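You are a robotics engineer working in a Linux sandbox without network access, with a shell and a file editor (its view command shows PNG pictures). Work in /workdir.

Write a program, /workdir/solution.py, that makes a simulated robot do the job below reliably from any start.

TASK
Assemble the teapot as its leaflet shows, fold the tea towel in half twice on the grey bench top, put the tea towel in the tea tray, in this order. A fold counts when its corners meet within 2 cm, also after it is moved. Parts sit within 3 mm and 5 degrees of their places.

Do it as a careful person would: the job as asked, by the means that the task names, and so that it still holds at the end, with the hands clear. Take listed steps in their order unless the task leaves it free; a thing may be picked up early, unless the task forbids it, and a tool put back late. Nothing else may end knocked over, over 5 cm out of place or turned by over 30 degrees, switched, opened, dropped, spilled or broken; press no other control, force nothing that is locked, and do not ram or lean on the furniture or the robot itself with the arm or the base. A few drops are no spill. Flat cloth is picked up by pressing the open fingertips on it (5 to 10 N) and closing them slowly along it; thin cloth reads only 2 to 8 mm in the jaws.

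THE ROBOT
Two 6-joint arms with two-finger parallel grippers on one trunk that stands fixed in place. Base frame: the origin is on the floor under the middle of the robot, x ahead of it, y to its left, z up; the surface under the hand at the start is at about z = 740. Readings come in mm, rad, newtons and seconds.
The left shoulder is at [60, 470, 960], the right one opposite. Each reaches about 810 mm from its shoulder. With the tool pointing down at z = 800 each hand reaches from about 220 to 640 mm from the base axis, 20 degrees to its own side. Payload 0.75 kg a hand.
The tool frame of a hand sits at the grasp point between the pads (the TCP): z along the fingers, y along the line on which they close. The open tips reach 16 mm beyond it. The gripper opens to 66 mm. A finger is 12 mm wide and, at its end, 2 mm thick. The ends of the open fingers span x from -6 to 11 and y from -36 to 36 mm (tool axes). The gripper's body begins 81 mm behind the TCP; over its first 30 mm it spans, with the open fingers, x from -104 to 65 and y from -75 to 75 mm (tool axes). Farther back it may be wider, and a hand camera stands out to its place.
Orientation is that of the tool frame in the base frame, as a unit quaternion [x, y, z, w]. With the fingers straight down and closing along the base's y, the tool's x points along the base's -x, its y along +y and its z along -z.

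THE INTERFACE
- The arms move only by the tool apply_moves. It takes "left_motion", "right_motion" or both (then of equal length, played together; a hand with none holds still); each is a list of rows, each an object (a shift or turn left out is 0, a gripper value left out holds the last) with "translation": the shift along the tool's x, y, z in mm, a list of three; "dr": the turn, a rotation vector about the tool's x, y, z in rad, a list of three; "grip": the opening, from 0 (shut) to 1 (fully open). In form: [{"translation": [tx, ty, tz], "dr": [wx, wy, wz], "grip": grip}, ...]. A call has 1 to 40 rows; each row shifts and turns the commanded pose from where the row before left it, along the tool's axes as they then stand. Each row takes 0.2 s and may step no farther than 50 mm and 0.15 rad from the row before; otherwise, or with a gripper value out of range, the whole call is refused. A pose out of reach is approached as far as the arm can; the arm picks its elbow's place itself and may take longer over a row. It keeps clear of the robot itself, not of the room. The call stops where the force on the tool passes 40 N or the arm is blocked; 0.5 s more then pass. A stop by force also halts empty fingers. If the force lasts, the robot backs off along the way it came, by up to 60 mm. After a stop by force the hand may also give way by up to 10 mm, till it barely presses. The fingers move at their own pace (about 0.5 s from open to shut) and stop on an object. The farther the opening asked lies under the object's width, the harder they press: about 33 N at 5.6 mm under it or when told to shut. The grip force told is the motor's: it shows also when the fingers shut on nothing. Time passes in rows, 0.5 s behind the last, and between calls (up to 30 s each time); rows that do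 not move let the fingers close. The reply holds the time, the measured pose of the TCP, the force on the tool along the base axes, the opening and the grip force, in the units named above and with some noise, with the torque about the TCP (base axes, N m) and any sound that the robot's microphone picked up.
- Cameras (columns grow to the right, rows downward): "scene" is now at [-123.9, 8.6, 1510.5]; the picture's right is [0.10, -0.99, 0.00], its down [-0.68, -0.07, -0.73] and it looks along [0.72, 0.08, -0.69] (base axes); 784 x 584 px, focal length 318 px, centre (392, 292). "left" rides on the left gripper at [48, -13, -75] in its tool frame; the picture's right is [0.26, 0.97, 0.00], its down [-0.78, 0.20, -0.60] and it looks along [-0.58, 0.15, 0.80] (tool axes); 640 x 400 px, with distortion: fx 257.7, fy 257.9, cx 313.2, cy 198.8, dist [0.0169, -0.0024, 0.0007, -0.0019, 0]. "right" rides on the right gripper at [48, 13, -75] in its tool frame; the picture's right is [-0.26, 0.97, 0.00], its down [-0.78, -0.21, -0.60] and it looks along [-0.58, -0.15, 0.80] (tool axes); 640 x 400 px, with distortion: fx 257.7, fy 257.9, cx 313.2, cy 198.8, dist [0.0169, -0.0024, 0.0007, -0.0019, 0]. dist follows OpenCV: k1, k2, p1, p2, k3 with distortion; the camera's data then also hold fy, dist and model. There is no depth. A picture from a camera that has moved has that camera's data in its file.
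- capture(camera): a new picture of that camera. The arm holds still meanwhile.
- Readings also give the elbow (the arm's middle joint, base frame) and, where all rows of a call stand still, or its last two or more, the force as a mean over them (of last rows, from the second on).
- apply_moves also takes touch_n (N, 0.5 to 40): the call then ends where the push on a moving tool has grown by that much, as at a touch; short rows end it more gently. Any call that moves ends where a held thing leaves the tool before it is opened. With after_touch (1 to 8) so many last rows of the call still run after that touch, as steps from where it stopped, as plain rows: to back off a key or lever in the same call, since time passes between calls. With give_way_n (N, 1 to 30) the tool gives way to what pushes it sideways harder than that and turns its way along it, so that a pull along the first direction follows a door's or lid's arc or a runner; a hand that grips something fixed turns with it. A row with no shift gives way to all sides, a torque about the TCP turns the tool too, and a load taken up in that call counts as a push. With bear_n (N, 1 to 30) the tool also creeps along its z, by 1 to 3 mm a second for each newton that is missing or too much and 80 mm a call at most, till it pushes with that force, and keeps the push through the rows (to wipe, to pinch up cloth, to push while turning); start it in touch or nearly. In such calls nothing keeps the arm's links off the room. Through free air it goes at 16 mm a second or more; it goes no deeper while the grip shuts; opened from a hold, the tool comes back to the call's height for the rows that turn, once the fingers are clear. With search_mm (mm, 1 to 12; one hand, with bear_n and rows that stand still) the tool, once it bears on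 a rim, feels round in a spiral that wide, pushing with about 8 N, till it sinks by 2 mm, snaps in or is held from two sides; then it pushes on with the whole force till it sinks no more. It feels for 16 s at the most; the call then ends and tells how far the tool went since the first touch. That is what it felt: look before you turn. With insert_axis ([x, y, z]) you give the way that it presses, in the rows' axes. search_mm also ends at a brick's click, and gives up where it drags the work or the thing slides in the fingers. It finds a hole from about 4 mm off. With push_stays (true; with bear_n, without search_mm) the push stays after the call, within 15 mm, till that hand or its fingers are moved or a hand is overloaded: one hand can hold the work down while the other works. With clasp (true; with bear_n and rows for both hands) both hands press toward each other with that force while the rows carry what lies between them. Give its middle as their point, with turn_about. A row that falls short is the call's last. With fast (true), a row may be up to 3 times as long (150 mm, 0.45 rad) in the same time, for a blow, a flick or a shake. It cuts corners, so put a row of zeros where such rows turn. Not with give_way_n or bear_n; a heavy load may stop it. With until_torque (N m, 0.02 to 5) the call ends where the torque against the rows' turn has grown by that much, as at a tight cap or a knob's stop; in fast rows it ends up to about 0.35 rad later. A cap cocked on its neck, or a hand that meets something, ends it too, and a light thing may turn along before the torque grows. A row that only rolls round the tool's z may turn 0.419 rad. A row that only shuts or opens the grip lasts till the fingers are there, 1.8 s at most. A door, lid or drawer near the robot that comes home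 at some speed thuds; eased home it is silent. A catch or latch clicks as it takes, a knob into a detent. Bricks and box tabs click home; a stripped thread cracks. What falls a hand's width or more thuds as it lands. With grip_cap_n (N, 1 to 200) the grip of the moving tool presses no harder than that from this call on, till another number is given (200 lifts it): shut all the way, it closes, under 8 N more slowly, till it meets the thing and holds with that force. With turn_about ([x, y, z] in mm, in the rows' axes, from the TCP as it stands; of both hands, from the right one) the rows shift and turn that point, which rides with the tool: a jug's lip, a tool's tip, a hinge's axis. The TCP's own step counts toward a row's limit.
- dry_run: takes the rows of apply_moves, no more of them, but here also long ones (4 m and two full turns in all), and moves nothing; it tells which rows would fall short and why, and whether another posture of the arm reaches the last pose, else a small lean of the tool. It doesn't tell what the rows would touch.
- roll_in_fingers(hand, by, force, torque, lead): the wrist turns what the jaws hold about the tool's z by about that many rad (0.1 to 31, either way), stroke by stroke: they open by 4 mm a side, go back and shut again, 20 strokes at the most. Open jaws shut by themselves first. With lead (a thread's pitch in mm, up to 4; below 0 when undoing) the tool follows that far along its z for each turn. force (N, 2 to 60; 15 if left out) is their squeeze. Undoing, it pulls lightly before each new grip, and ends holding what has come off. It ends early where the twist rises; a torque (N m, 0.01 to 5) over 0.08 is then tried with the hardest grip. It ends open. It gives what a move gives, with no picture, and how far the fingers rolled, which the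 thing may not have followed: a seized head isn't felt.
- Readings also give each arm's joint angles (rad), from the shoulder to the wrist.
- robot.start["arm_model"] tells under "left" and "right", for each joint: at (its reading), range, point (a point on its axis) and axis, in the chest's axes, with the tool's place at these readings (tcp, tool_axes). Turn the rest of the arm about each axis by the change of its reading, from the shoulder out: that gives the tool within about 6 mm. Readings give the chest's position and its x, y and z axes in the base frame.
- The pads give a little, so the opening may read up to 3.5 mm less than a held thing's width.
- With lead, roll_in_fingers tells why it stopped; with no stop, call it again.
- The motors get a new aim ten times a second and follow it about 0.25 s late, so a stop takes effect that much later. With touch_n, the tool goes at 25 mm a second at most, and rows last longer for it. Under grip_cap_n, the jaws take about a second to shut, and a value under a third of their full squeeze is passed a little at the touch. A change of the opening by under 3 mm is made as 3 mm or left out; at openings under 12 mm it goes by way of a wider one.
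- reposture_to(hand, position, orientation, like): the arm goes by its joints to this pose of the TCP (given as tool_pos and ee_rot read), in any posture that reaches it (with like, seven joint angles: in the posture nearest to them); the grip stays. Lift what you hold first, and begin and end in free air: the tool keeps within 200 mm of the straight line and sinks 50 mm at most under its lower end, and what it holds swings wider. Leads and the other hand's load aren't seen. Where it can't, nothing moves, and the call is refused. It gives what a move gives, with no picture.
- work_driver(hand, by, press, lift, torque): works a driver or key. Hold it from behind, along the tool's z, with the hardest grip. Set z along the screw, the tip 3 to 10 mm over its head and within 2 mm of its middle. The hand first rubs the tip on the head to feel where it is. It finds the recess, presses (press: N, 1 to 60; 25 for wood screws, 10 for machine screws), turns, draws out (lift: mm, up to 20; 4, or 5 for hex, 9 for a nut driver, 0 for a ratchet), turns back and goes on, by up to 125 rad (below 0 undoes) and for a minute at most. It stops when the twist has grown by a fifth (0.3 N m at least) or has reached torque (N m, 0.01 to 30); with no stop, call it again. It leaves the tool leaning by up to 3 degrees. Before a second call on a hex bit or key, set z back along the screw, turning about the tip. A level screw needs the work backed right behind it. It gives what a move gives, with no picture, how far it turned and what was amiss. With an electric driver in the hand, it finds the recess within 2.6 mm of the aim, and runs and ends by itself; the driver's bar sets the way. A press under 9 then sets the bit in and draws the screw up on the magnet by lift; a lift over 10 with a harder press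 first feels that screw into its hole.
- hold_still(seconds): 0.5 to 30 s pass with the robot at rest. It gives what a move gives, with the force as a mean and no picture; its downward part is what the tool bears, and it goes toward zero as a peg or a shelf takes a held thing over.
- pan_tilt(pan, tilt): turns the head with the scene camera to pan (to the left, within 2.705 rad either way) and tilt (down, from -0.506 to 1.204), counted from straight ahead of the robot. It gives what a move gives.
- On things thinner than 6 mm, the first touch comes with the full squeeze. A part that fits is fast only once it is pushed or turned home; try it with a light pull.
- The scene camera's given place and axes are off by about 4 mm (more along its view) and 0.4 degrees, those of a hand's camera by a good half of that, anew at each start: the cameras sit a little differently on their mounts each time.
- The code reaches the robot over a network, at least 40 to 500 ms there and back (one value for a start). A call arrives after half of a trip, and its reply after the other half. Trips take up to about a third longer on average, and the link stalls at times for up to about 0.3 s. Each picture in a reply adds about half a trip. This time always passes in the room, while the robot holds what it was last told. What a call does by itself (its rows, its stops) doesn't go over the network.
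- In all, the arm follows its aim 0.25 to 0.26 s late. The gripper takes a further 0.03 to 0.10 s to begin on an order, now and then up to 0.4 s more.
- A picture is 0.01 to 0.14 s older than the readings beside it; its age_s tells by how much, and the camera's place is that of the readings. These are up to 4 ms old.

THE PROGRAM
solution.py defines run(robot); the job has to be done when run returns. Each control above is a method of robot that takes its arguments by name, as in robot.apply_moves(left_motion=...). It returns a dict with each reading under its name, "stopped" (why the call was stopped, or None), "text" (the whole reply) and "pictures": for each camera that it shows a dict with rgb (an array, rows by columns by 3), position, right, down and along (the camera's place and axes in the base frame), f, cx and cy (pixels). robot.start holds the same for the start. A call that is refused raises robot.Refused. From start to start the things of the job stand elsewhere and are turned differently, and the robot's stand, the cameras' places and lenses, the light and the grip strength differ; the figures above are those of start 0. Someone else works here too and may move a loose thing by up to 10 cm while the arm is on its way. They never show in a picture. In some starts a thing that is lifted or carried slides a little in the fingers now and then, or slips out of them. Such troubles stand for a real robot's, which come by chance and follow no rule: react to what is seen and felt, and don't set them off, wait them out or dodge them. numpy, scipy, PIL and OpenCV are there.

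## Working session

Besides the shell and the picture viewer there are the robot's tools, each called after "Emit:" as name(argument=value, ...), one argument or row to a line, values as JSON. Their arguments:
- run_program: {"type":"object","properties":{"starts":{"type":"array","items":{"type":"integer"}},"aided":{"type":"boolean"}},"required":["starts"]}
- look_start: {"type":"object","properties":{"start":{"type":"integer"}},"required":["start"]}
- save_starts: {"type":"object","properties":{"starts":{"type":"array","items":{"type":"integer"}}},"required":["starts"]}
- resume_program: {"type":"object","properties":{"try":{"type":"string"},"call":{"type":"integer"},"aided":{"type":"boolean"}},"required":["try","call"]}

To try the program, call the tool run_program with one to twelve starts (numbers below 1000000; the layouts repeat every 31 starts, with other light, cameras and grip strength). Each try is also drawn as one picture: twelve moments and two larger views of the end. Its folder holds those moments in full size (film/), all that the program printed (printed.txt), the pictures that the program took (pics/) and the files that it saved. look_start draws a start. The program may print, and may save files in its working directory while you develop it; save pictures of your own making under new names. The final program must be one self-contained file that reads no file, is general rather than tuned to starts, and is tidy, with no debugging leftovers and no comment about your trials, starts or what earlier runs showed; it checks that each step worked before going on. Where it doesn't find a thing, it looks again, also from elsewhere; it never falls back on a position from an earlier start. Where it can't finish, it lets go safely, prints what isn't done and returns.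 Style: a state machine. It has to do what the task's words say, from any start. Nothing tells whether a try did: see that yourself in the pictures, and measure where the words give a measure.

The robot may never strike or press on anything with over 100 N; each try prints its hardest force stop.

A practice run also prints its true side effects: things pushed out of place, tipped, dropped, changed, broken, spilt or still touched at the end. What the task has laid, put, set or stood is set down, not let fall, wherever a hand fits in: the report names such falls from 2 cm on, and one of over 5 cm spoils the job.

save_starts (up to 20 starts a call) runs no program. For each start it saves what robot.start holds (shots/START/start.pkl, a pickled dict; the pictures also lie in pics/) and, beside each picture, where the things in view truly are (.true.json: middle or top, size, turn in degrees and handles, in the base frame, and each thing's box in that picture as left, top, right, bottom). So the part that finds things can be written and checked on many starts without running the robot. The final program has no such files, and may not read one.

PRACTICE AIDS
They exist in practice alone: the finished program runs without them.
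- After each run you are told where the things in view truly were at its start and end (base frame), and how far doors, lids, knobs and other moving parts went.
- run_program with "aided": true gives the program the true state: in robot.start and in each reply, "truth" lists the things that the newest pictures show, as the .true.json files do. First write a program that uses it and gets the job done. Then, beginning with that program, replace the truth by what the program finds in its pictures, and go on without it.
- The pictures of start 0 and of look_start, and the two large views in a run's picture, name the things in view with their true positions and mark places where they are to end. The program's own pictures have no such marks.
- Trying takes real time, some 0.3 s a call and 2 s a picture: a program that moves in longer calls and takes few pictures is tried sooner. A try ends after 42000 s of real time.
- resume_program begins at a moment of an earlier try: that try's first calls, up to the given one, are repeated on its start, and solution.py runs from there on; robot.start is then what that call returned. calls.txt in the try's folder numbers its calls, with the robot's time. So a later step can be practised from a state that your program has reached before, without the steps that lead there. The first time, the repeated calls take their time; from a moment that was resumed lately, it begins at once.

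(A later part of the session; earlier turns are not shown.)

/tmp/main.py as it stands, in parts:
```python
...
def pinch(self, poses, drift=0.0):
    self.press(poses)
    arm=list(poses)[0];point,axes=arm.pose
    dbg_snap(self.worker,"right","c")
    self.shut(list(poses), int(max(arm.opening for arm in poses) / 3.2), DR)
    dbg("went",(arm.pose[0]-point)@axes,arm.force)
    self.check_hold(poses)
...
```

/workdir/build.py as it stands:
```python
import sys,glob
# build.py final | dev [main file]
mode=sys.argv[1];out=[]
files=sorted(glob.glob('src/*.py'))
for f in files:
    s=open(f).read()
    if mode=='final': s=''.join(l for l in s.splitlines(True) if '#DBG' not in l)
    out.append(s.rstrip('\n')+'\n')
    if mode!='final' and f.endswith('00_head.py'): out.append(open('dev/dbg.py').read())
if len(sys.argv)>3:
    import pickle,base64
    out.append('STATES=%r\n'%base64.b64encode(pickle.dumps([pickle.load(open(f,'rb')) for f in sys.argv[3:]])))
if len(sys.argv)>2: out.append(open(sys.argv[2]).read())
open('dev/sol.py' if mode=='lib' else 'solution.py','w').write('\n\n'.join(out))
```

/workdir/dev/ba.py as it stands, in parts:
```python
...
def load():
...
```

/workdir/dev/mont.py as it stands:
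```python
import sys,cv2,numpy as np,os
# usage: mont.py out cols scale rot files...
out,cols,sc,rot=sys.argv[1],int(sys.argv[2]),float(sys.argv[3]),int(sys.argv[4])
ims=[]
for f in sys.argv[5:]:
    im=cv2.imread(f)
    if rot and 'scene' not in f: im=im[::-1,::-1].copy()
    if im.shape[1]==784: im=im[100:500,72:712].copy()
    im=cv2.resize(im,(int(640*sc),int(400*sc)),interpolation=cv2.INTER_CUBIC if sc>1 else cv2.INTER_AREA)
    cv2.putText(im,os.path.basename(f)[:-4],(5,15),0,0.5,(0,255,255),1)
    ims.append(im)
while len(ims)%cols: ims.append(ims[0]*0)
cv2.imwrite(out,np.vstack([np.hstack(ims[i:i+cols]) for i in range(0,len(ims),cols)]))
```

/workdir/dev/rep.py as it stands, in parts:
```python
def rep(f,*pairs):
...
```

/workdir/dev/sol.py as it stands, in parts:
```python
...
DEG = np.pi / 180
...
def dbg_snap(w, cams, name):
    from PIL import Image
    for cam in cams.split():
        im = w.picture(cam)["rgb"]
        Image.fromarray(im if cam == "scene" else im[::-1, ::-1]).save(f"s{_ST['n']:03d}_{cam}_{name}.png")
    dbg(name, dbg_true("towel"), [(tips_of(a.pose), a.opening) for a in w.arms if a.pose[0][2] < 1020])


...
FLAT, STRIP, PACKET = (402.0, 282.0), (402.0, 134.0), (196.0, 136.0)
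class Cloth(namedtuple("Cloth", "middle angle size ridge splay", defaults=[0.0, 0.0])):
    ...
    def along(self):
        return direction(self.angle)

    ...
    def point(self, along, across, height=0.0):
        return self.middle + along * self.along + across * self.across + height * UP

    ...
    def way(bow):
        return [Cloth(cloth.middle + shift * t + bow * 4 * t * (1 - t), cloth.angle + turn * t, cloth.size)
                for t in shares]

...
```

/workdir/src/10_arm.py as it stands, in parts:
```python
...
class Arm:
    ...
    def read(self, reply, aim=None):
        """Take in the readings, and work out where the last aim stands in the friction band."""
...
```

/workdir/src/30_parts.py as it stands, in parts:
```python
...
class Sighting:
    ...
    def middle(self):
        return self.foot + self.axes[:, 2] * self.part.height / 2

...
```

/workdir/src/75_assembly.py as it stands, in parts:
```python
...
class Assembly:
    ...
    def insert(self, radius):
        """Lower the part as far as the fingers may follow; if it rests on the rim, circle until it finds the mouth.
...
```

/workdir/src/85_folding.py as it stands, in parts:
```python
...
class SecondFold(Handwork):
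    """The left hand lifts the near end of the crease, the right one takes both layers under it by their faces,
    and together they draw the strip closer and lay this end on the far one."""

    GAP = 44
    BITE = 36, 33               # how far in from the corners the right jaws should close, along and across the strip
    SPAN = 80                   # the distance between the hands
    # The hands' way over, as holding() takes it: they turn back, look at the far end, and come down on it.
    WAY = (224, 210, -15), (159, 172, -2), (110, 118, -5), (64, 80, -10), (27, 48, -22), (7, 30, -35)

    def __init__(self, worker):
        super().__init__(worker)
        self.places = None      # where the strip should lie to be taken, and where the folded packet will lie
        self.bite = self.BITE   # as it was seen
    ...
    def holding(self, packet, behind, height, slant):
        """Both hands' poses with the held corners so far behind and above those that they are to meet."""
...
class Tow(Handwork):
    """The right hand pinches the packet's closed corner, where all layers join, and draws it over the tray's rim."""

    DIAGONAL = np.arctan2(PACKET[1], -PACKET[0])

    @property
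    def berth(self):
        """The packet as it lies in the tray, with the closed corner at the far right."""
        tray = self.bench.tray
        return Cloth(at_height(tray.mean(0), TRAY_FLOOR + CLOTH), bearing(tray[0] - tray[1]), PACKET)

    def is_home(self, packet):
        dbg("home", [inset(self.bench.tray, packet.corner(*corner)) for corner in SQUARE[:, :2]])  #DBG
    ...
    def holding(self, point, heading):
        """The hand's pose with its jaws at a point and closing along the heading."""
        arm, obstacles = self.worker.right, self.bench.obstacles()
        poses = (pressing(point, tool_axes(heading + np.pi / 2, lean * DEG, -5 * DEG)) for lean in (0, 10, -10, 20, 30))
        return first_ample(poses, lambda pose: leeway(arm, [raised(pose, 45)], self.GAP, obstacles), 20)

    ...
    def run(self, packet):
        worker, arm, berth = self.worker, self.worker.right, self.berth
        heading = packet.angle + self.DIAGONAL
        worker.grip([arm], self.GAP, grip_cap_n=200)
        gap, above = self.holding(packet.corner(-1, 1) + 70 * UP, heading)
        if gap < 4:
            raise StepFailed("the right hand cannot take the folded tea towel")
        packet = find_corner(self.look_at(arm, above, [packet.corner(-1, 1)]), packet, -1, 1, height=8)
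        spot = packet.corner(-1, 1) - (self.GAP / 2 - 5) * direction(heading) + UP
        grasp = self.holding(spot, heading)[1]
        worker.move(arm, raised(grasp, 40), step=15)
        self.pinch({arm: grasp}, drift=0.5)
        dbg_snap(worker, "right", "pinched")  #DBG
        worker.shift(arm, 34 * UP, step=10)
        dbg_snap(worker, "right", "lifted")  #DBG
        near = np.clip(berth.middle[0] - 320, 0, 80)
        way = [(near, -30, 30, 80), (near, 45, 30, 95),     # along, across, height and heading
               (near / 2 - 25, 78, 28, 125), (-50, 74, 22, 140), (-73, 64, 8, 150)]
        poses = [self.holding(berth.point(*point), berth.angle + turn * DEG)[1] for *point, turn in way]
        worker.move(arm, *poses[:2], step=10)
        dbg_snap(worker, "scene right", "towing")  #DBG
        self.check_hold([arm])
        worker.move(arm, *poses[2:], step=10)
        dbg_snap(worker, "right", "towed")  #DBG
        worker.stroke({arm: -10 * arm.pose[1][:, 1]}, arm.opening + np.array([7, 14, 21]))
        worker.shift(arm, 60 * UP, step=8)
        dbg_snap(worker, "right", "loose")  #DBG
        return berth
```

Emit:
resume_program(
  try="068_start233",
  call=462,
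  aided=true,
)

```text
start 233: the program ran to its end; ended at 914 s after 24 calls; force stops 0; side effects: none; picture: runs/073_start233/film.png
truly, at the start (base frame, mm): teapot warmer base middle [522.0, 301.0, 746.0], turned -57.0 degrees; candle dish middle [621.0, -113.0, 746.0], turned -37.0 degrees; tealight middle [668.0, -352.0, 748.0], turned 43.0 degrees; warmer ring middle [605.0, 514.0, 762.0], turned -173.0 degrees; enamel teapot middle [309.0, 396.0, 786.0], turned -87.0 degrees; tea strainer middle [479.0, 461.0, 773.0], turned 159.0 degrees; teapot lid middle [595.0, -461.0, 756.0], turned 149.0 degrees; tea towel middle [391.0, -21.0, 741.0], its own corners [[244.0, -226.0, 741.0], [525.0, -227.0, 741.0], [531.0, 175.0, 741.0], [250.0, 176.0, 743.0]], 100% lying open; grey bench top top [550.0, 0.0, 740.0], turned -90.0 degrees; tray top [334.0, -352.0, 746.0], turned -98.0 degrees; tea tray middle [334.0, -352.0, 749.0], turned -98.0 degrees
truly, at the end (base frame, mm): teapot warmer base middle [522.0, 301.0, 746.0], turned -57.0 degrees; warmer ring middle [522.0, 302.0, 768.0], turned 161.0 degrees; enamel teapot middle [522.0, 303.0, 831.0], turned 180.0 degrees; tea strainer middle [522.0, 303.0, 855.0], turned 140.0 degrees; teapot lid middle [522.0, 303.0, 897.0], turned -117.0 degrees; tea towel middle [364.0, -331.0, 752.0], its own corners [[318.0, -222.0, 767.0], [323.0, -225.0, 765.0], [325.0, -231.0, 772.0], [325.0, -225.0, 769.0]], 27% lying open; grey bench top top [550.0, 0.0, 740.0], turned -90.0 degrees; tray top [334.0, -352.0, 746.0], turned -98.0 degrees; tea tray middle [334.0, -352.0, 749.0], turned -98.0 degrees
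```

Emit:
resume_program(
  try="068_start235",
  call=442,
  aided=true,
)

```text
start 235: the program ran to its end; ended at 959 s after 23 calls; force stops 0; side effects: none; picture: runs/074_start235/film.png
truly, at the start (base frame, mm): teapot warmer base middle [506.0, 309.0, 746.0], turned 39.0 degrees; candle dish middle [389.0, -526.0, 746.0], turned 17.0 degrees; tealight middle [650.0, -307.0, 748.0], turned 134.0 degrees; warmer ring middle [496.0, 531.0, 762.0], turned -19.0 degrees; enamel teapot middle [316.0, 357.0, 786.0], turned -101.0 degrees; tea strainer middle [355.0, 525.0, 773.0], turned 101.0 degrees; teapot lid middle [723.0, -214.0, 756.0], turned 25.0 degrees; tea towel middle [351.0, 12.0, 741.0], its own corners [[204.0, -194.0, 741.0], [486.0, -194.0, 741.0], [491.0, 208.0, 741.0], [210.0, 209.0, 744.0]], 100% lying open; grey bench top top [550.0, 0.0, 740.0], turned -90.0 degrees; tray top [369.0, -339.0, 746.0], turned -94.0 degrees; tea tray middle [369.0, -339.0, 749.0], turned -94.0 degrees
truly, at the end (base frame, mm): teapot warmer base middle [506.0, 309.0, 746.0], turned 39.0 degrees; warmer ring middle [507.0, 310.0, 768.0], turned -51.0 degrees; enamel teapot middle [507.0, 309.0, 831.0], turned -179.0 degrees; tea strainer middle [506.0, 309.0, 855.0], turned 71.0 degrees; teapot lid middle [507.0, 309.0, 897.0], turned 156.0 degrees; tea towel middle [381.0, -330.0, 750.0], its own corners [[300.0, -243.0, 748.0], [308.0, -244.0, 747.0], [309.0, -244.0, 752.0], [298.0, -241.0, 750.0]], 27% lying open; grey bench top top [550.0, 0.0, 740.0], turned -90.0 degrees; tray top [369.0, -339.0, 746.0], turned -94.0 degrees; tea tray middle [369.0, -339.0, 749.0], turned -94.0 degrees
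```

Emit:
resume_program(
  try="068_start218",
  call=466,
  aided=true,
)

```text
start 218: the program ran to its end; ended at 1051 s after 24 calls; force stops 0; side effects: none; picture: runs/075_start218/film.png
truly, at the start (base frame, mm): teapot warmer base middle [440.0, 484.0, 746.0], turned 91.0 degrees; candle dish middle [704.0, -196.0, 746.0], turned 91.0 degrees; tealight middle [575.0, -112.0, 748.0], turned -114.0 degrees; warmer ring middle [598.0, 688.0, 762.0], turned -119.0 degrees; enamel teapot middle [276.0, 475.0, 786.0], turned -88.0 degrees; tea strainer middle [570.0, 430.0, 773.0], turned 113.0 degrees; teapot lid middle [651.0, -344.0, 756.0], turned 175.0 degrees; tea towel middle [385.0, 151.0, 741.0], its own corners [[236.0, -54.0, 742.0], [518.0, -56.0, 741.0], [527.0, 347.0, 741.0], [245.0, 349.0, 744.0]], 100% lying open; grey bench top top [550.0, 150.0, 740.0], turned -90.0 degrees; tray top [362.0, -237.0, 746.0], turned -95.0 degrees; tea tray middle [362.0, -237.0, 749.0], turned -95.0 degrees; teapot leaflet middle [736.0, 253.0, 873.0], turned -89.0 degrees
truly, at the end (base frame, mm): teapot warmer base middle [440.0, 484.0, 746.0], turned 91.0 degrees; warmer ring middle [439.0, 485.0, 768.0], turned -151.0 degrees; enamel teapot middle [440.0, 484.0, 831.0], turned 179.0 degrees; tea strainer middle [440.0, 484.0, 855.0], turned -1.0 degrees; teapot lid middle [440.0, 484.0, 897.0], turned -68.0 degrees; tea towel middle [379.0, -217.0, 751.0], its own corners [[317.0, -118.0, 771.0], [322.0, -120.0, 768.0], [325.0, -125.0, 772.0], [322.0, -120.0, 772.0]], 26% lying open; grey bench top top [550.0, 150.0, 740.0], turned -90.0 degrees; tray top [362.0, -237.0, 746.0], turned -95.0 degrees; tea tray middle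 [362.0, -237.0, 749.0], turned -95.0 degrees
```

```bash
cd /workdir; python dev/tw3.py runs/07[3-5]*; grep -h "went\|pinched\|loose\|towing" runs/07[3-5]*/log.txt | cut -c1-250; python dev/mont.py /tmp/m.png 4 0.75 0 $(for r in runs/07[3-5]*; do ls $r/s*right_{c,pinched,towing,loose}.png; done)
```

```text
[13 896] went [ 0.3 17.2  0.9] [-2.8 -3.5 10.6]
[14 896] pinched TRUE [[394, 12, 743], [392, 6, 741], [395, 1, 746], [398, 6, 744]] top 763.0 sides [205 136 161 140] open 0.27 d01 7 d23 6 d03 7 d12 8 d02 11 d13 7 {} [(array([ 297.5, -171.9,  742.1]), 3.6)]
[19 904] towing TRUE [[389, -200, 742], [388, -206, 741], [392, -212, 747], [393, -207, 744]] top 790.0 sides [192 138 174 135] open 0.25 d01 6 d23 6 d03 8 d12 9 d02 13 d13 6 {} [(array([ 314.7, -395.5,  776.4]), 3.4)]
[24 914] loose TRUE [[318, -222, 767], [323, -225, 765], [325, -231, 772], [325, -225, 769]] top 779.0 sides [198 135 195 134] open 0.27 d01 6 d23 7 d03 8 d12 9 d02 12 d13 4 {} [(array([ 403.3, -428.4,  814.1]), 23.9)]
[12 939] went [-3.8 16.9  0. ] [-0.7 -1.7  9.3]
[13 939] pinched TRUE [[379, 25, 743], [382, 18, 741], [385, 16, 746], [379, 27, 744]] top 774.0 sides [200 135 188 117] open 0.26 d01 8 d23 13 d03 2 d12 6 d02 11 d13 10 {} [(array([ 332.5, -180.3,  743.4]), 4.0)]
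[18 948] towing TRUE [[359, -174, 742], [362, -181, 741], [365, -183, 747], [359, -173, 744]] top 787.0 sides [185 137 177 130] open 0.24 d01 8 d23 12 d03 2 d12 7 d02 12 d13 9 {} [(array([ 319.7, -378.4,  779. ]), 1.5)]
[23 958] loose TRUE [[300, -243, 748], [308, -244, 747], [309, -244, 752], [298, -241, 750]] top 768.0 sides [206 138 197 131] open 0.27 d01 8 d23 12 d03 3 d12 5 d02 10 d13 11 {} [(array([ 441.3, -414.3,  813.1]), 22.2)]
[13 1030] went [-2.4 18.2  1. ] [-2.6 -4.1  8. ]
[14 1030] pinched TRUE [[387, 137, 743], [386, 132, 741], [390, 125, 746], [391, 132, 744]] top 760.0 sides [203 134 165 132] open 0.26 d01 5 d23 7 d03 6 d12 9 d02 13 d13 6 {} [(array([328.8, -66.6, 742.8]), 4.6)]
[19 1039] towing TRUE [[395, -77, 743], [394, -82, 741], [397, -89, 746], [398, -84, 744]] top 791.0 sides [194 136 175 137] open 0.25 d01 5 d23 5 d03 8 d12 9 d02 13 d13 5 {} [(array([ 315.8, -275.2,  778.5]), 3.8)]
[24 1050] loose TRUE [[317, -118, 771], [322, -120, 768], [325, -125, 772], [322, -120, 772]] top 776.0 sides [197 134 192 136] open 0.26 d01 6 d23 6 d03 5 d12 7 d02 11 d13 4 {} [(array([ 435.1, -314.6,  814.2]), 24.3)]Traceback (most recent call last):
  File "/workdir/dev/tw3.py", line 17, in <module>
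    if not out: base=f(pre);out.append('pre'+str(base[[0,3,2]].round().astype(int).tolist()).replace(' ','')+' w%s'%re.findall(r'\), (\S+?)\)\]',l)[-1])
                     ~^^^^^
  File "/workdir/dev/tw3.py", line 16, in <lambda>
    f=lambda c:(c[:,:2]-c[1,:2])@R
                ~^^^^^^
TypeError: 'NoneType' object is not subscriptable
```

View /tmp/m.png

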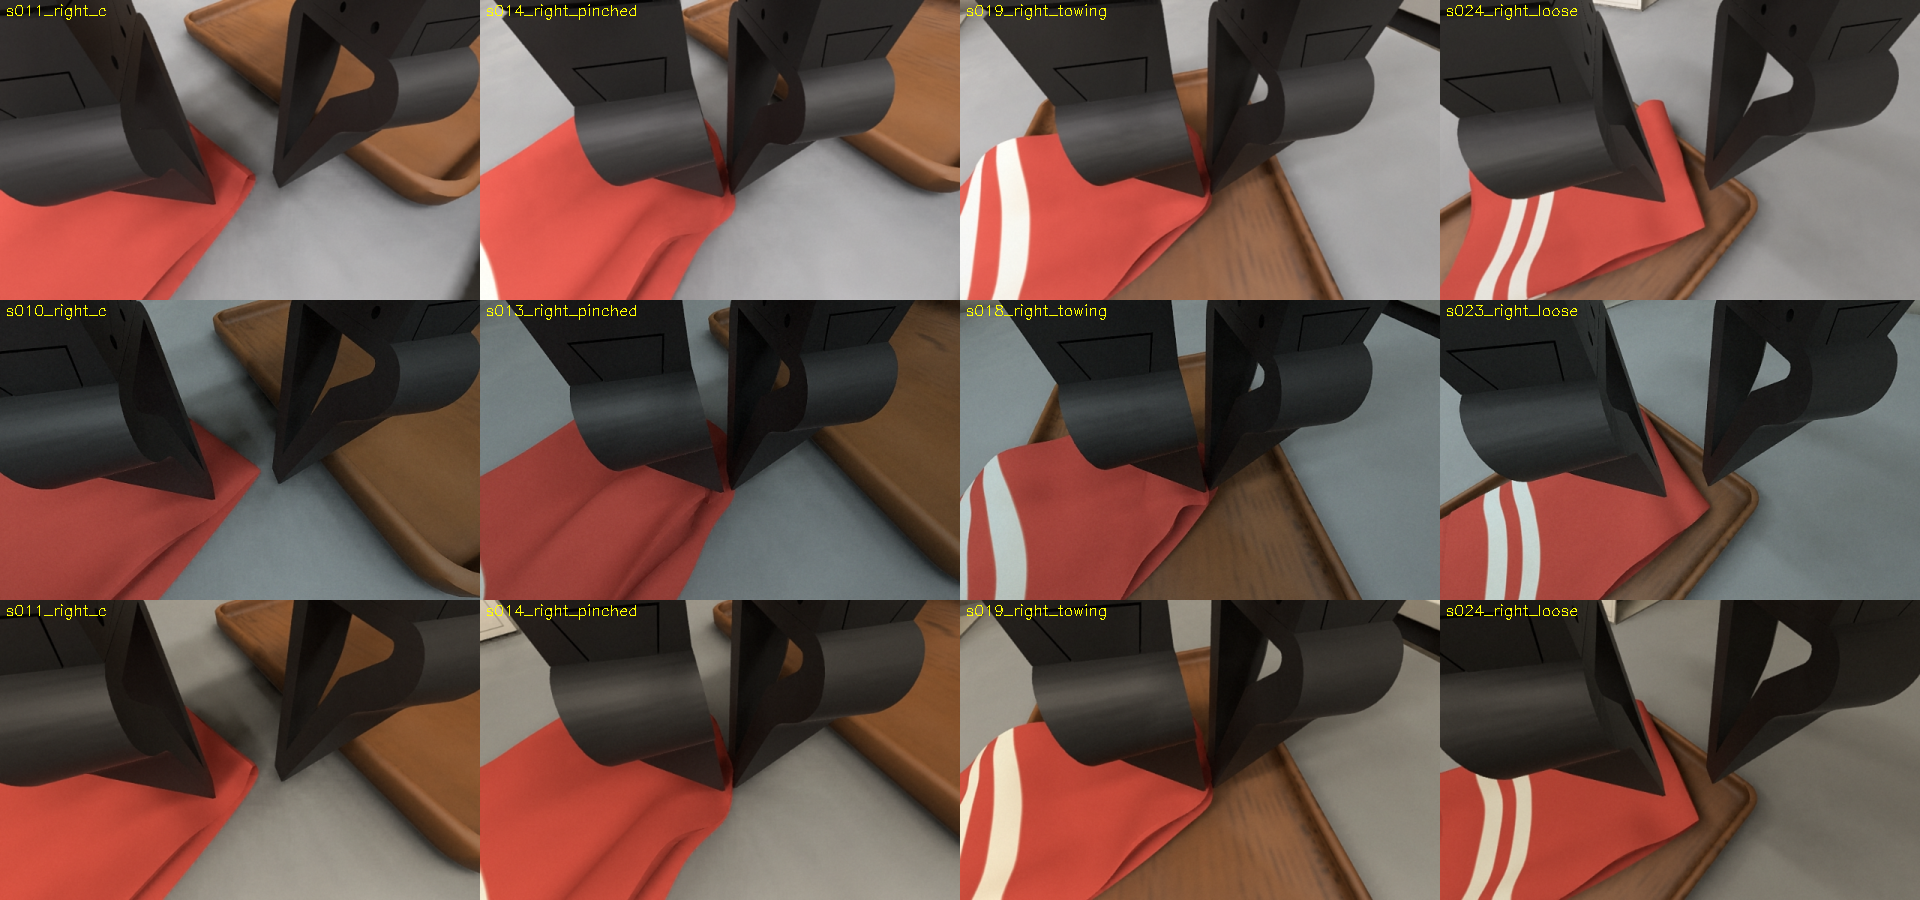

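```bash
cd /workdir && cat src/50_bench.py | head -120; cat dev/mock.py | head -60; grep -h "towed\|lifted" runs/07[3-5]*/log.txt | cut -c1-250
```

```text
# ---------------------------------------------------------------- what stands on the bench

RED, WOOD = (-0.21, 0.77, 0.09), (-0.31, 0.34, 0.33)
TOWEL_SIZE = np.array([282.0, 402.0])
CLOTH = 1.0
TRAY_FLOOR = BENCH + 6
SQUARE = np.array([[-1, -1, 1], [1, -1, 1], [1, 1, 1], [-1, 1, 1]])
TOWEL_SHAPE = SQUARE * [*TOWEL_SIZE / 2, 2]
TRAY_SHAPE = SQUARE * [132, 101, 14]
LEAFLET_SHAPE = np.array([[0, -210, 0], [125, -210, 265], [125, 210, 265], [0, 210, 0]])
# The teapot's handle and spout: distance from its axis toward the handle, and height.
HANDLE = np.array([(68, 68), (80, 70), (93, 62), (95, 45), (90, 30), (75, 24)])
SPOUT = np.array([(-73, 32), (-81, 50), (-88, 68), (-95, 81)])
# Boxes round the hand, each from its lowest to its highest corner; for a finger, y counts outward from its pad.
FINGER_BOXES = np.array([[(-7, 0, 0), (12, 9, 16)], [(-14, 0, -20), (17, 18, 0)], [(-23, 0, -45), (22, 35, -20)],
                         [(-30, 0, -81), (22, 40, -45)]])
BODY_BOXES = np.array([[(-27, -75, -105), (24, 75, -81)], [(-104, -26, -135), (-30, 26, -95)],
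                       [(24, -28, -95), (65, 28, -70)], [(-38, -38, -225), (38, 38, -105)]])
FOREARM_RADIUS = 45
DECK = np.mgrid[172:173, -700:701:25, BENCH:870:30].reshape(3, -1).T
# Nearer than this line the robot's deck hides the bench from the scene camera.
SIGHT_LINE = np.mgrid[232:233, -700:701:20, BENCH:BENCH + 1].reshape(3, -1).T


def likeness(view, colour):
    return np.exp(-(((view.colour - colour) / [0.6, 0.22, 0.16]) ** 2).sum(2))


def along_sides(corners, count):
    shares = ((np.arange(count) + 0.5) / count)[:, None, None]
    return (corners + (np.roll(corners, -1, 0) - corners) * shares).reshape(-1, 3)


def inset(corners, point):
    """How far a point lies inside a convex outline whose corners run anticlockwise."""
    inward = np.cross(UP, unit(np.roll(corners, -1, 0) - corners))
    return ((point - corners) * inward).sum(1).min()


def fit_rectangle(view, image, shape, nearest, most_turned):
    """Where on the bench the shape has the image high inside and low outside: corners and contrast."""
    rim = along_sides(shape, 10)
    inward = np.tile(unit(np.roll(shape, 1, 0) - shape), (10, 1))
    trials = np.mgrid[nearest:830:30, -720:721:30, -most_turned:most_turned + 1:10].reshape(3, -1).T
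    for margin in (30, 12, 6, 4):
        turns = np.array([rot_z(yaw * DEG).T for yaw in trials[:, 2]])
        places = (trials * [1, 1, 0] + BENCH * UP)[:, None]
        inner, outer = [view.sample(image, view.project(places + (rim + inward * side) @ turns))
                        for side in (margin, -margin)]
        contrast = (inner - outer).mean(1)
        best = contrast.argmax()
        trials = trials[best] + np.mgrid[-4:5, -4:5, -4:5].reshape(3, -1).T * [1, 1, 0.3] * margin / 4
    return places[best] + shape @ turns[best], contrast[best]


def handle_bearing(view, foot):
    angles = np.arange(0, 360, 2) * DEG
    match = 0
    for line, colour in ((HANDLE, GREEN), (SPOUT, CREAM)):
        points = np.array([foot + line[:, :1] * direction(angle) + line[:, 1:] * UP for angle in angles])
        beside = ~TEAPOT.hides(points.reshape(-1, 3) - foot + 150 * unit(points.reshape(-1, 3) - view.eye),
                               view.eye - foot).reshape(len(angles), -1)
        match += ((view.sample(likeness(view, colour), view.project(points)) - 0.3) * beside).sum(1)
    return angles[(match + np.roll(match, 1) + np.roll(match, -1)).argmax()]


def surface(part, handle=0.0):
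    """Points all over a part, in its own frame."""
    circle = np.array([direction(angle) for angle in np.arange(0, 360, 20) * DEG])
    points = [r * circle + z * UP for r, z in part.section[:part.section[:, 1].argmax() + 1]] + [[part.height * UP]]
    if part is TEAPOT:
        points += [[(r + 7 * np.sign(r)) * direction(handle) + (z + 7) * UP for r, z in (*HANDLE, *SPOUT)]]
    return np.concatenate(points)


class Bench:
    """Where things were last seen, and how much room they leave."""

    def __init__(self):
        self.feet = {}
        self.fallen = {}    # the axes of a part that lies on its side
        self.handle = 0.0
        self.towel = self.tray = self.leaflet = None

    @property
    def poses(self):
        return {part: (foot, self.fallen.get(part, UPRIGHT)) for part, foot in self.feet.items()}

    def note(self, part, foot, axes):
        self.feet[part] = foot
        self.fallen.pop(part, None)
        if axes[2, 2] < np.cos(FALLEN / 2):
            self.fallen[part] = axes

    def read_flat_things(self, view):
        paper = np.clip(view.colour[..., 0] / 0.25, 0, 1)
        cloth = cv2.morphologyEx(likeness(view, RED), cv2.MORPH_CLOSE, np.ones((15, 15)))
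        for name, *sought in (("towel", cloth, TOWEL_SHAPE, 250, 85),
                              ("tray", likeness(view, WOOD), TRAY_SHAPE, 250, 85),
                              ("leaflet", paper, LEAFLET_SHAPE, 550, 25)):
            corners, contrast = fit_rectangle(view, *sought)
            dbg(name, corners.mean(0), bearing(corners[3] - corners[0]) / DEG, contrast)  #DBG
            if contrast > 0.2:
                setattr(self, name, corners)

    def find_stray(self, view, earlier, part):
        """Where a lost part may lie: the spot that is neither bare bench nor as it was in an earlier picture."""
        grid = np.mgrid[200:900:2.5, -600:760:2.5, BENCH:BENCH + 1][..., 0].transpose(1, 2, 0)
        now, then = view.colour_at(grid), earlier.colour_at(grid)
        change = length(now - np.clip(now, cv2.erode(then, np.ones((5, 5))), cv2.dilate(then, np.ones((5, 5)))))
        known = np.zeros(view.clear.shape, np.uint8)
        for points in (self.leaflet, *(foot + surface(other, self.handle)
                                       for other, foot in self.feet.items() if other is not part)):
            cv2.fillConvexPoly(known, cv2.convexHull(view.project(points).astype(np.int32)), 1)
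        free = view.sample(cv2.dilate(known, np.ones((7, 7))), view.project(grid)) == 0
        new = np.clip(np.minimum(change, length(now)) / 0.1 - 0.4, 0, 1) * free * view.shows(grid) * earlier.shows(grid)
        _, share, _, spot = cv2.minMaxLoc(cv2.GaussianBlur(new, (0, 0), 10))
        dbg("stray", share, grid[spot[::-1]])  #DBG
        if share < 0.4:
            raise StepFailed(f"the {part.name} is not to be seen")
# the towel states on a kinematic stand-in: least room to the teapot / others by state
from plan_2 import *
import collections
LINE={}
class M(Worker):
    def __init__(self,b):
        self.left,self.right=self.arms=Arm('left'),Arm('right');self.bench=b;self.log=collections.defaultdict(lambda:999);self.state=''
        for a in self.arms:
            p=np.array([230,660*a.sign,1060.]);a.joints=a.inverse((p,a.facing(p)))
        self.pot=np.concatenate([b.feet[p]+surface(p,b.handle) for p in PARTS]);self.rest=b.obstacles(*PARTS)
    def note(self,k,v):
        f=sys._getframe(2)
        while f.f_code.co_name in('follow','move','together','shift','settle','travel','stroke'): f=f.f_back
        k=(f.f_code.co_qualname,k)
        if v<self.log[k]: self.log[k]=v;LINE[k]=f.f_lineno
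    def follow(self,paths,opening=None):
        for poses in zip(*paths.values()):
            for a,p in zip(paths,poses):
                a.joints=a.inverse(p);self.note(a.side[0]+'pot',room(a,p,a.opening,self.pot)-10);self.note(a.side[0]+'rest',room(a,p,a.opening,self.rest))
                self.note(a.side[0]+'elbow',a.joints[2]/DEG-10)
            L,R=self.arms
            if length(L.pose[0]-R.pose[0])<330: self.note('hands',room(L,L.pose,L.opening,hand_points(R.pose,R.opening))+3)
        if opening:
            for a in paths: a.opening=opening
    def press(self,*a): pass
    def stroke(self,shifts,openings):
        for a in shifts: a.opening=max(openings[-1],2.5)
        self.follow({a:[(a.pose[0]+s,a.pose[1])] for a,s in shifts.items()})
    def grip(self,arms,*o,**k):
        for a in arms: a.opening=max(o[-1],2.5)
    def hand_view(self,arm): return View(PIC[arm.side],arm)
PIC=pickle.load(open('shots/0/start.pkl','rb'))['pictures']
sol.dbg_snap=lambda *a:None;sol.dbg=lambda *a:None
OFF=np.array([0,0,0.])
sol.find_corner=lambda view,cloth,al,ac,*a,**k:cloth.shifted(rot_z(cloth.angle)@([-7,-2,0] if cloth.size==STRIP and ac<0 else OFF if cloth.size==PACKET and al>0 else [0,0,0]))
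def job(s,h):
    b=mkw(s,h).bench;w=M(b);c=b.towel;t=Cloth(at_height(c.mean(0),741),bearing(c[0]+c[1]-c[2]-c[3]),FLAT);out=[]
    f,g,tow=FirstFold(w),SecondFold(w),Tow(w)
    def to(t,goal,near):
        n=0
        while not t.is_near(goal,near,near/2*DEG) and n<4: t=tow.slide(t,goal);w.park(*w.arms);n+=1
        out.append(n);return t
    try:
        t=to(t,f.free_place(t),8);t=f.run(t);w.park(*w.arms)
        t=to(t,g.place(),18);out.append(f'{g.places[1].middle[:2]}{g.places[1].angle/DEG:.0f}');g.take(t);t=g.lay();w.park(*w.arms)
        t=to(t,tow.place(),25);tow.run(t);w.park(*w.arms)
    except StepFailed as e: out.append(str(e).upper())
    print(s,*out,*[f'{k[0].split(".")[-1] if "run" not in k[0] else k[0][:3]}{LINE[k]}:{k[1]}={v+10*(k[1][1:] in("pot","elbow"))-3*(k[1]=="hands"):.0f}' for k,v in w.log.items() if v<10],flush=True)
if __name__=='__main__':
    OFF[:2]=eval(sys.argv[3]) if len(sys.argv)>3 else 0
    for s in eval(sys.argv[1]): job(s,float(sys.argv[2]))
[16 898] lifted TRUE [[395, 8, 743], [393, 2, 741], [396, -3, 746], [399, 2, 744]] top 789.0 sides [198 137 168 135] open 0.25 d01 7 d23 6 d03 7 d12 8 d02 11 d13 7 {} [(array([ 295.5, -170.6,  774.5]), 3.4)]
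[21 909] towed TRUE [[318, -222, 767], [324, -226, 765], [326, -231, 772], [325, -225, 769]] top 778.0 sides [198 135 178 131] open 0.25 d01 7 d23 7 d03 8 d12 9 d02 13 d13 4 {} [(array([ 396.1, -423.6,  755.7]), 3.4)]
[15 942] lifted TRUE [[377, 25, 743], [381, 18, 741], [383, 16, 746], [378, 26, 744]] top 780.0 sides [192 138 175 130] open 0.26 d01 8 d23 11 d03 2 d12 6 d02 11 d13 9 {} [(array([ 330.4, -177.8,  774.5]), 1.5)]
[20 953] towed TRUE [[300, -242, 748], [308, -243, 747], [309, -244, 752], [298, -241, 750]] top 772.0 sides [202 138 180 124] open 0.26 d01 8 d23 12 d03 3 d12 5 d02 10 d13 11 {} [(array([ 435.4, -407.4,  757.4]), 1.7)]
[16 1033] lifted TRUE [[389, 133, 743], [388, 129, 741], [392, 122, 746], [393, 128, 744]] top 787.0 sides [199 136 164 137] open 0.26 d01 5 d23 6 d03 6 d12 9 d02 12 d13 6 {} [(array([326.7, -65.1, 773.3]), 3.8)]
[21 1045] towed TRUE [[317, -118, 771], [322, -119, 768], [325, -125, 772], [323, -120, 772]] top 774.0 sides [197 134 181 131] open 0.26 d01 6 d23 5 d03 6 d12 8 d02 11 d13 4 {} [(array([ 426.1, -307.8,  756.9]), 3.8)]
```

```bash
cd /workdir && cat > dev/trl.py <<'EOF'
import numpy as np
def sim(way,h,L):
    h=np.radians(h);p=np.array(way[0],float);out=[]
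    for q in way[1:]:
        d=(np.array(q)-p)/50
        for _ in range(50): h+=(-d[0]*np.sin(h)+d[1]*np.cos(h))/L
        p=np.array(q,float);out.append((round(np.degrees(h)),round(np.degrees(np.arctan2(d[1],d[0])%(2*np.pi)-h))))
    return out
for L in (120,135,150):
    print(L)
    for n,s,h in ((14,(64,-174),68.5),(42,(50,-168),77.5),(49,(50,-158),79.5)):
        print('  old',sim([s,(n,-30),(n,45),(n/2-25,78),(-50,74),(-73,64)],h,L))
        print('  new',sim([s,(45,-30),(45,85),(10,108),(-35,100),(-68,82),(-88,64)],h,L))
EOF
python dev/trl.py; python - <<'EOF'
import json,glob
for s in range(31):
    for f in glob.glob(f'/workdir/shots/{s}/pics/*scene*.true.json')+glob.glob(f'/workdir/shots/{s}/*scene*.true.json'):
        t=json.load(open(f))
        t=t if isinstance(t,list) else t.get('things',t)
        print(s,[ (x.get('middle'),x.get('turned',x.get('turn'))) for x in t if x['name']=='tea tray'],end='; ')
EOF
```

```text
120
  old [(97, 12), (94, -4), (106, 28), (121, 66), (133, 71)]
  new [(89, 9), (90, 0), (105, 42), (126, 64), (143, 66), (155, 67)]
  old [(88, 5), (89, 1), (108, 36), (128, 57), (140, 64)]
  new [(88, 5), (89, 1), (104, 42), (125, 65), (143, 66), (155, 67)]
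  old [(87, 4), (88, 2), (109, 37), (130, 54), (141, 62)]
  new [(88, 4), (89, 1), (104, 42), (125, 65), (143, 66), (155, 67)]
135
  old [(96, 14), (93, -3), (104, 30), (118, 69), (128, 75)]
  new [(88, 10), (89, 1), (103, 44), (122, 68), (137, 71), (148, 74)]
  old [(88, 6), (89, 1), (106, 38), (124, 61), (135, 69)]
  new [(87, 5), (89, 1), (102, 44), (121, 69), (137, 72), (148, 74)]
  old [(86, 4), (88, 2), (107, 40), (126, 58), (136, 67)]
  new [(87, 5), (89, 1), (103, 44), (122, 69), (137, 71), (148, 74)]
150
  old [(94, 15), (92, -2), (103, 31), (115, 72), (124, 79)]
  new [(86, 11), (88, 2), (101, 46), (118, 72), (132, 76), (143, 79)]
  old [(87, 6), (88, 2), (104, 40), (121, 64), (130, 73)]
  new [(86, 6), (88, 2), (101, 46), (118, 72), (132, 76), (142, 79)]
  old [(86, 5), (87, 3), (105, 42), (123, 62), (132, 72)]
  new [(87, 5), (89, 1), (101, 46), (118, 72), (132, 76), (143, 79)]
0 []; 1 []; 2 []; 3 [(None, None)]; 4 [(None, None)]; 5 []; 6 []; 7 [(None, None)]; 8 [(None, None)]; 9 [(None, None)]; 10 [(None, None)]; 11 [(None, None)]; 12 [(None, None)]; 13 [(None, None)]; 14 [(None, None)]; 15 [(None, None)]; 16 [(None, None)]; 17 []; 18 []; 19 [(None, None)]; 20 [(None, None)]; 21 [(None, None)]; 22 [(None, None)]; 23 [(None, None)]; 24 []; 25 []; 26 [(None, None)]; 27 [(None, None)]; 28 [(None, None)]; 29 [(None, None)]; 30 [(None, None)]; 
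```

```bash
cd /workdir && cat dev/rep.py && python - <<'EOF'
import sys;sys.path.insert(0,'dev')
exec(open('dev/trl.py').read().split('for L in')[0])
for L in (145,165,185):
    print(sim([(55,-165),(55,-30),(55,80),(25,108),(-25,104),(-64,84),(-88,62)],75,L))
from rep import rep
rep('85','''    DIAGONAL = np.arctan2(PACKET[1], -PACKET[0])
''','''    GAP = 36    # Only the corner's tip is taken: a deeper bite would draw the top layer along.
    DIAGONAL = np.arctan2(PACKET[1], -PACKET[0])
    # The hand's way, which swings the trailing packet round: along and across the tray, height and heading.
    WAY = (55, -30, 30, 85), (55, 80, 30, 92), (25, 108, 30, 105), (-25, 104, 28, 125), (-64, 84, 22, 140), (-88, 62, 8, 148)
''','''        self.pinch({arm: grasp}, drift=0.5)
        dbg_snap(worker, "right", "pinched")''','''        self.pinch({arm: grasp}, drift=0.6)
        dbg_snap(worker, "right", "pinched")''','''        near = np.clip(berth.middle[0] - 320, 0, 80)...for *point, turn in way]''','''        poses = [self.holding(berth.point(*point), berth.angle + turn * DEG)[1] for *point, turn in self.WAY]''','BITE = 36, 33 ','BITE = 41, 36 ')
rep('85','''    WAY = (55, -30, 30, 85), (55, 80, 30, 92), (25, 108, 30, 105), (-25, 104, 28, 125), (-64, 84, 22, 140), (-88, 62, 8, 148)
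''','''    WAY = ((55, -30, 30, 85), (55, 80, 30, 92), (25, 108, 30, 105),
           (-25, 104, 28, 125), (-64, 84, 22, 140), (-88, 62, 8, 148))
''')
EOF
sed -n '/^class Tow/,$p' src/85_folding.py; python build.py lib; cd dev; timeout 550 python mock.py "range(0,31)" 180
```

```text
def rep(f,*pairs):
    f='/workdir/'+(f if '/' in f else __import__('glob').glob(f'/workdir/src/{f}*')[0][9:]);s=open(f).read()
    for a,b in zip(pairs[::2],pairs[1::2]):
        if '...' in a and a not in s:
            x,y=a.split('...');assert s.count(x)==1,(x,s.count(x));i=s.index(x);j=s.index(y,i+len(x)) if y else len(s);s=s[:i]+b+s[j:]
        else:
            assert s.count(a)==1,(a,s.count(a));s=s.replace(a,b)
    open(f,'w').write(s)
[(84, 6), (87, 3), (99, 38), (118, 67), (135, 72), (147, 75)]
[(83, 7), (87, 3), (97, 40), (114, 71), (129, 78), (140, 82)]
[(83, 7), (86, 4), (95, 42), (111, 74), (124, 83), (134, 88)]
class Tow(Handwork):
    """The right hand pinches the packet's closed corner, where all layers join, and draws it over the tray's rim."""

    GAP = 36    # Only the corner's tip is taken: a deeper bite would draw the top layer along.
    DIAGONAL = np.arctan2(PACKET[1], -PACKET[0])
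    # The hand's way, which swings the trailing packet round: along and across the tray, height and heading.
    WAY = ((55, -30, 30, 85), (55, 80, 30, 92), (25, 108, 30, 105),
           (-25, 104, 28, 125), (-64, 84, 22, 140), (-88, 62, 8, 148))

    @property
    def berth(self):
        """The packet as it lies in the tray, with the closed corner at the far right."""
        tray = self.bench.tray
        return Cloth(at_height(tray.mean(0), TRAY_FLOOR + CLOTH), bearing(tray[0] - tray[1]), PACKET)

    def is_home(self, packet):
        dbg("home", [inset(self.bench.tray, packet.corner(*corner)) for corner in SQUARE[:, :2]])  #DBG
        return min(inset(self.bench.tray, packet.corner(*corner)) for corner in SQUARE[:, :2]) > 10

    def holding(self, point, heading):
        """The hand's pose with its jaws at a point and closing along the heading."""
        arm, obstacles = self.worker.right, self.bench.obstacles()
        poses = (pressing(point, tool_axes(heading + np.pi / 2, lean * DEG, -5 * DEG)) for lean in (0, 10, -10, 20, 30))
        return first_ample(poses, lambda pose: leeway(arm, [raised(pose, 45)], self.GAP, obstacles), 20)

    def place(self):
        """Where the packet should lie beside the tray, with the closed corner pointing at it."""
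        berth, footprints = self.berth, self.bench.footprints()
        packet = Cloth(at_height(berth.middle, BENCH + CLOTH), berth.angle + 80 * DEG - self.DIAGONAL, PACKET)
        places = (packet.shifted(berth.point(along, -aside) - packet.corner(-1, 1))
                  for aside in (140, 160, 190) for along in range(50, -80, -10))
        return first_ample(places, lambda place: place.clearance(footprints), 15)[1]

    def run(self, packet):
        worker, arm, berth = self.worker, self.worker.right, self.berth
        heading = packet.angle + self.DIAGONAL
        worker.grip([arm], self.GAP, grip_cap_n=200)
        gap, above = self.holding(packet.corner(-1, 1) + 70 * UP, heading)
        if gap < 4:
            raise StepFailed("the right hand cannot take the folded tea towel")
        packet = find_corner(self.look_at(arm, above, [packet.corner(-1, 1)]), packet, -1, 1, height=8)
        spot = packet.corner(-1, 1) - (self.GAP / 2 - 5) * direction(heading) + UP
        grasp = self.holding(spot, heading)[1]
        worker.move(arm, raised(grasp, 40), step=15)
        self.pinch({arm: grasp}, drift=0.6)
        dbg_snap(worker, "right", "pinched")  #DBG
        worker.shift(arm, 34 * UP, step=10)
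        dbg_snap(worker, "right", "lifted")  #DBG
        poses = [self.holding(berth.point(*point), berth.angle + turn * DEG)[1] for *point, turn in self.WAY]for *point, turn in way]
        worker.move(arm, *poses[:2], step=10)
        dbg_snap(worker, "scene right", "towing")  #DBG
        self.check_hold([arm])
        worker.move(arm, *poses[2:], step=10)
        dbg_snap(worker, "right", "towed")  #DBG
        worker.stroke({arm: -10 * arm.pose[1][:, 1]}, arm.opening + np.array([7, 14, 21]))
        worker.shift(arm, 60 * UP, step=8)
        dbg_snap(worker, "right", "loose")  #DBG
        return berthTraceback (most recent call last):
  File "/workdir/dev/mock.py", line 2, in <module>
    from plan_2 import *
  File "/workdir/dev/plan_2.py", line 1, in <module>
    from benches import *
  File "/workdir/dev/benches.py", line 2, in <module>
    import sol;from sol import *
    ^^^^^^^^^^
  File "/workdir/dev/sol.py", line 2146
    poses = [self.holding(berth.point(*point), berth.angle + turn * DEG)[1] for *point, turn in self.WAY]for *point, turn in way]
                                                                                                                                ^
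SyntaxError: unmatched ']'
```

```bash
cd /workdir && sed -i 's/self.WAY\]for \*point, turn in way\]/self.WAY]/' src/85_folding.py; python build.py lib; timeout 570 python dev/mock.py "range(0,31)" 180
```

```text
0 0 1 [390.  70.]-25 1 park1174:relbow=20
1 0 1 [410.  20.]-30 1 park1174:lelbow=20 park1174:relbow=20
2 0 1 [390.   0.]-30 1 park1174:lelbow=20 park1174:relbow=20
3 1 1 [390. -10.]-35 1 park1174:relbow=20 Fir1946:lpot=17 park1174:lelbow=20
4 0 1 [370. -70.]-25 1 Fir1946:lpot=17 park1174:lelbow=20 slide1847:lpot=20
5 1 1 [390.  10.]-40 1 park1174:relbow=20 Fir1946:lpot=15 park1174:lelbow=20
6 0 1 [390.   0.]-35 1 Fir1934:lpot=15 press1760:lpot=15 shut1769:lpot=15 park1174:lelbow=20 park1174:relbow=20 slide1849:lpot=17
7 0 1 [410.  20.]-30 1 Fir1946:lpot=16 press1760:lpot=16 shut1769:lpot=16 park1174:lelbow=20 park1174:relbow=20
8 0 1 [390.   0.]-35 1 park1174:lelbow=20 park1174:relbow=20
9 0 1 [390. -10.]-40 1 park1174:lelbow=20 park1174:relbow=20 lay2087:lpot=19
10 0 1 [390.   0.]-35 1 Fir1946:lpot=20 park1174:lelbow=20
11 0 2 [390.  70.]-25 1 park1174:relbow=20
12 0 1 [410.   0.]-30 1 park1174:lelbow=20
13 0 1 [410.   0.]-35 1 park1174:lelbow=20 park1174:relbow=20
14 0 1 [390.   0.]-35 1 park1174:lelbow=20 park1174:relbow=20
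15 0 1 [410.   0.]-35 1 Fir1946:lpot=20 park1174:lelbow=20
16 0 1 [390.   0.]-35 1 Fir1946:lpot=16 park1174:lelbow=20 park1174:relbow=20
17 0 1 [410.   0.]-30 1 park1174:lelbow=20 park1174:relbow=20
18 0 1 [390.   0.]-35 1 Fir1946:lpot=16 park1174:relbow=20
19 0 1 [390. -10.]-35 1 Fir1946:lpot=15 park1174:lelbow=20 park1174:relbow=20 lay2086:lpot=13
20 0 1 [390.   0.]-35 1 Fir1946:lpot=20 park1174:lelbow=20 park1174:relbow=20
21 0 1 [410.  40.]-25 1 park1174:relbow=20 take2046:rrest=10
22 0 1 [390.   0.]-35 1 Fir1946:lpot=16 park1174:lelbow=20 park1174:relbow=20 lay2087:lpot=18
23 0 1 [390.   0.]-35 1 Fir1946:lpot=19 park1174:lelbow=20 park1174:relbow=20
24 0 1 [390.   0.]-35 1 park1174:lelbow=20 park1174:relbow=20
25 0 1 [390.   0.]-30 1 park1174:lelbow=20 park1174:relbow=20
26 0 1 [410.   0.]-35 1 park1174:lelbow=20 park1174:relbow=20
27 1 1 [390.   0.]-35 1 park1174:relbow=20 look_at1755:lpot=20 lay2086:lpot=19
28 1 1 [410.  40.]-35 1 park1174:relbow=20 press1760:lpot=20 shut1769:lpot=20 park1174:lelbow=20
29 0 1 [390.   0.]-35 1 Fir1946:lpot=16 park1174:lelbow=20 park1174:relbow=20
30 0 1 [390.   0.]-35 1 park1174:lelbow=20 park1174:relbow=20
```

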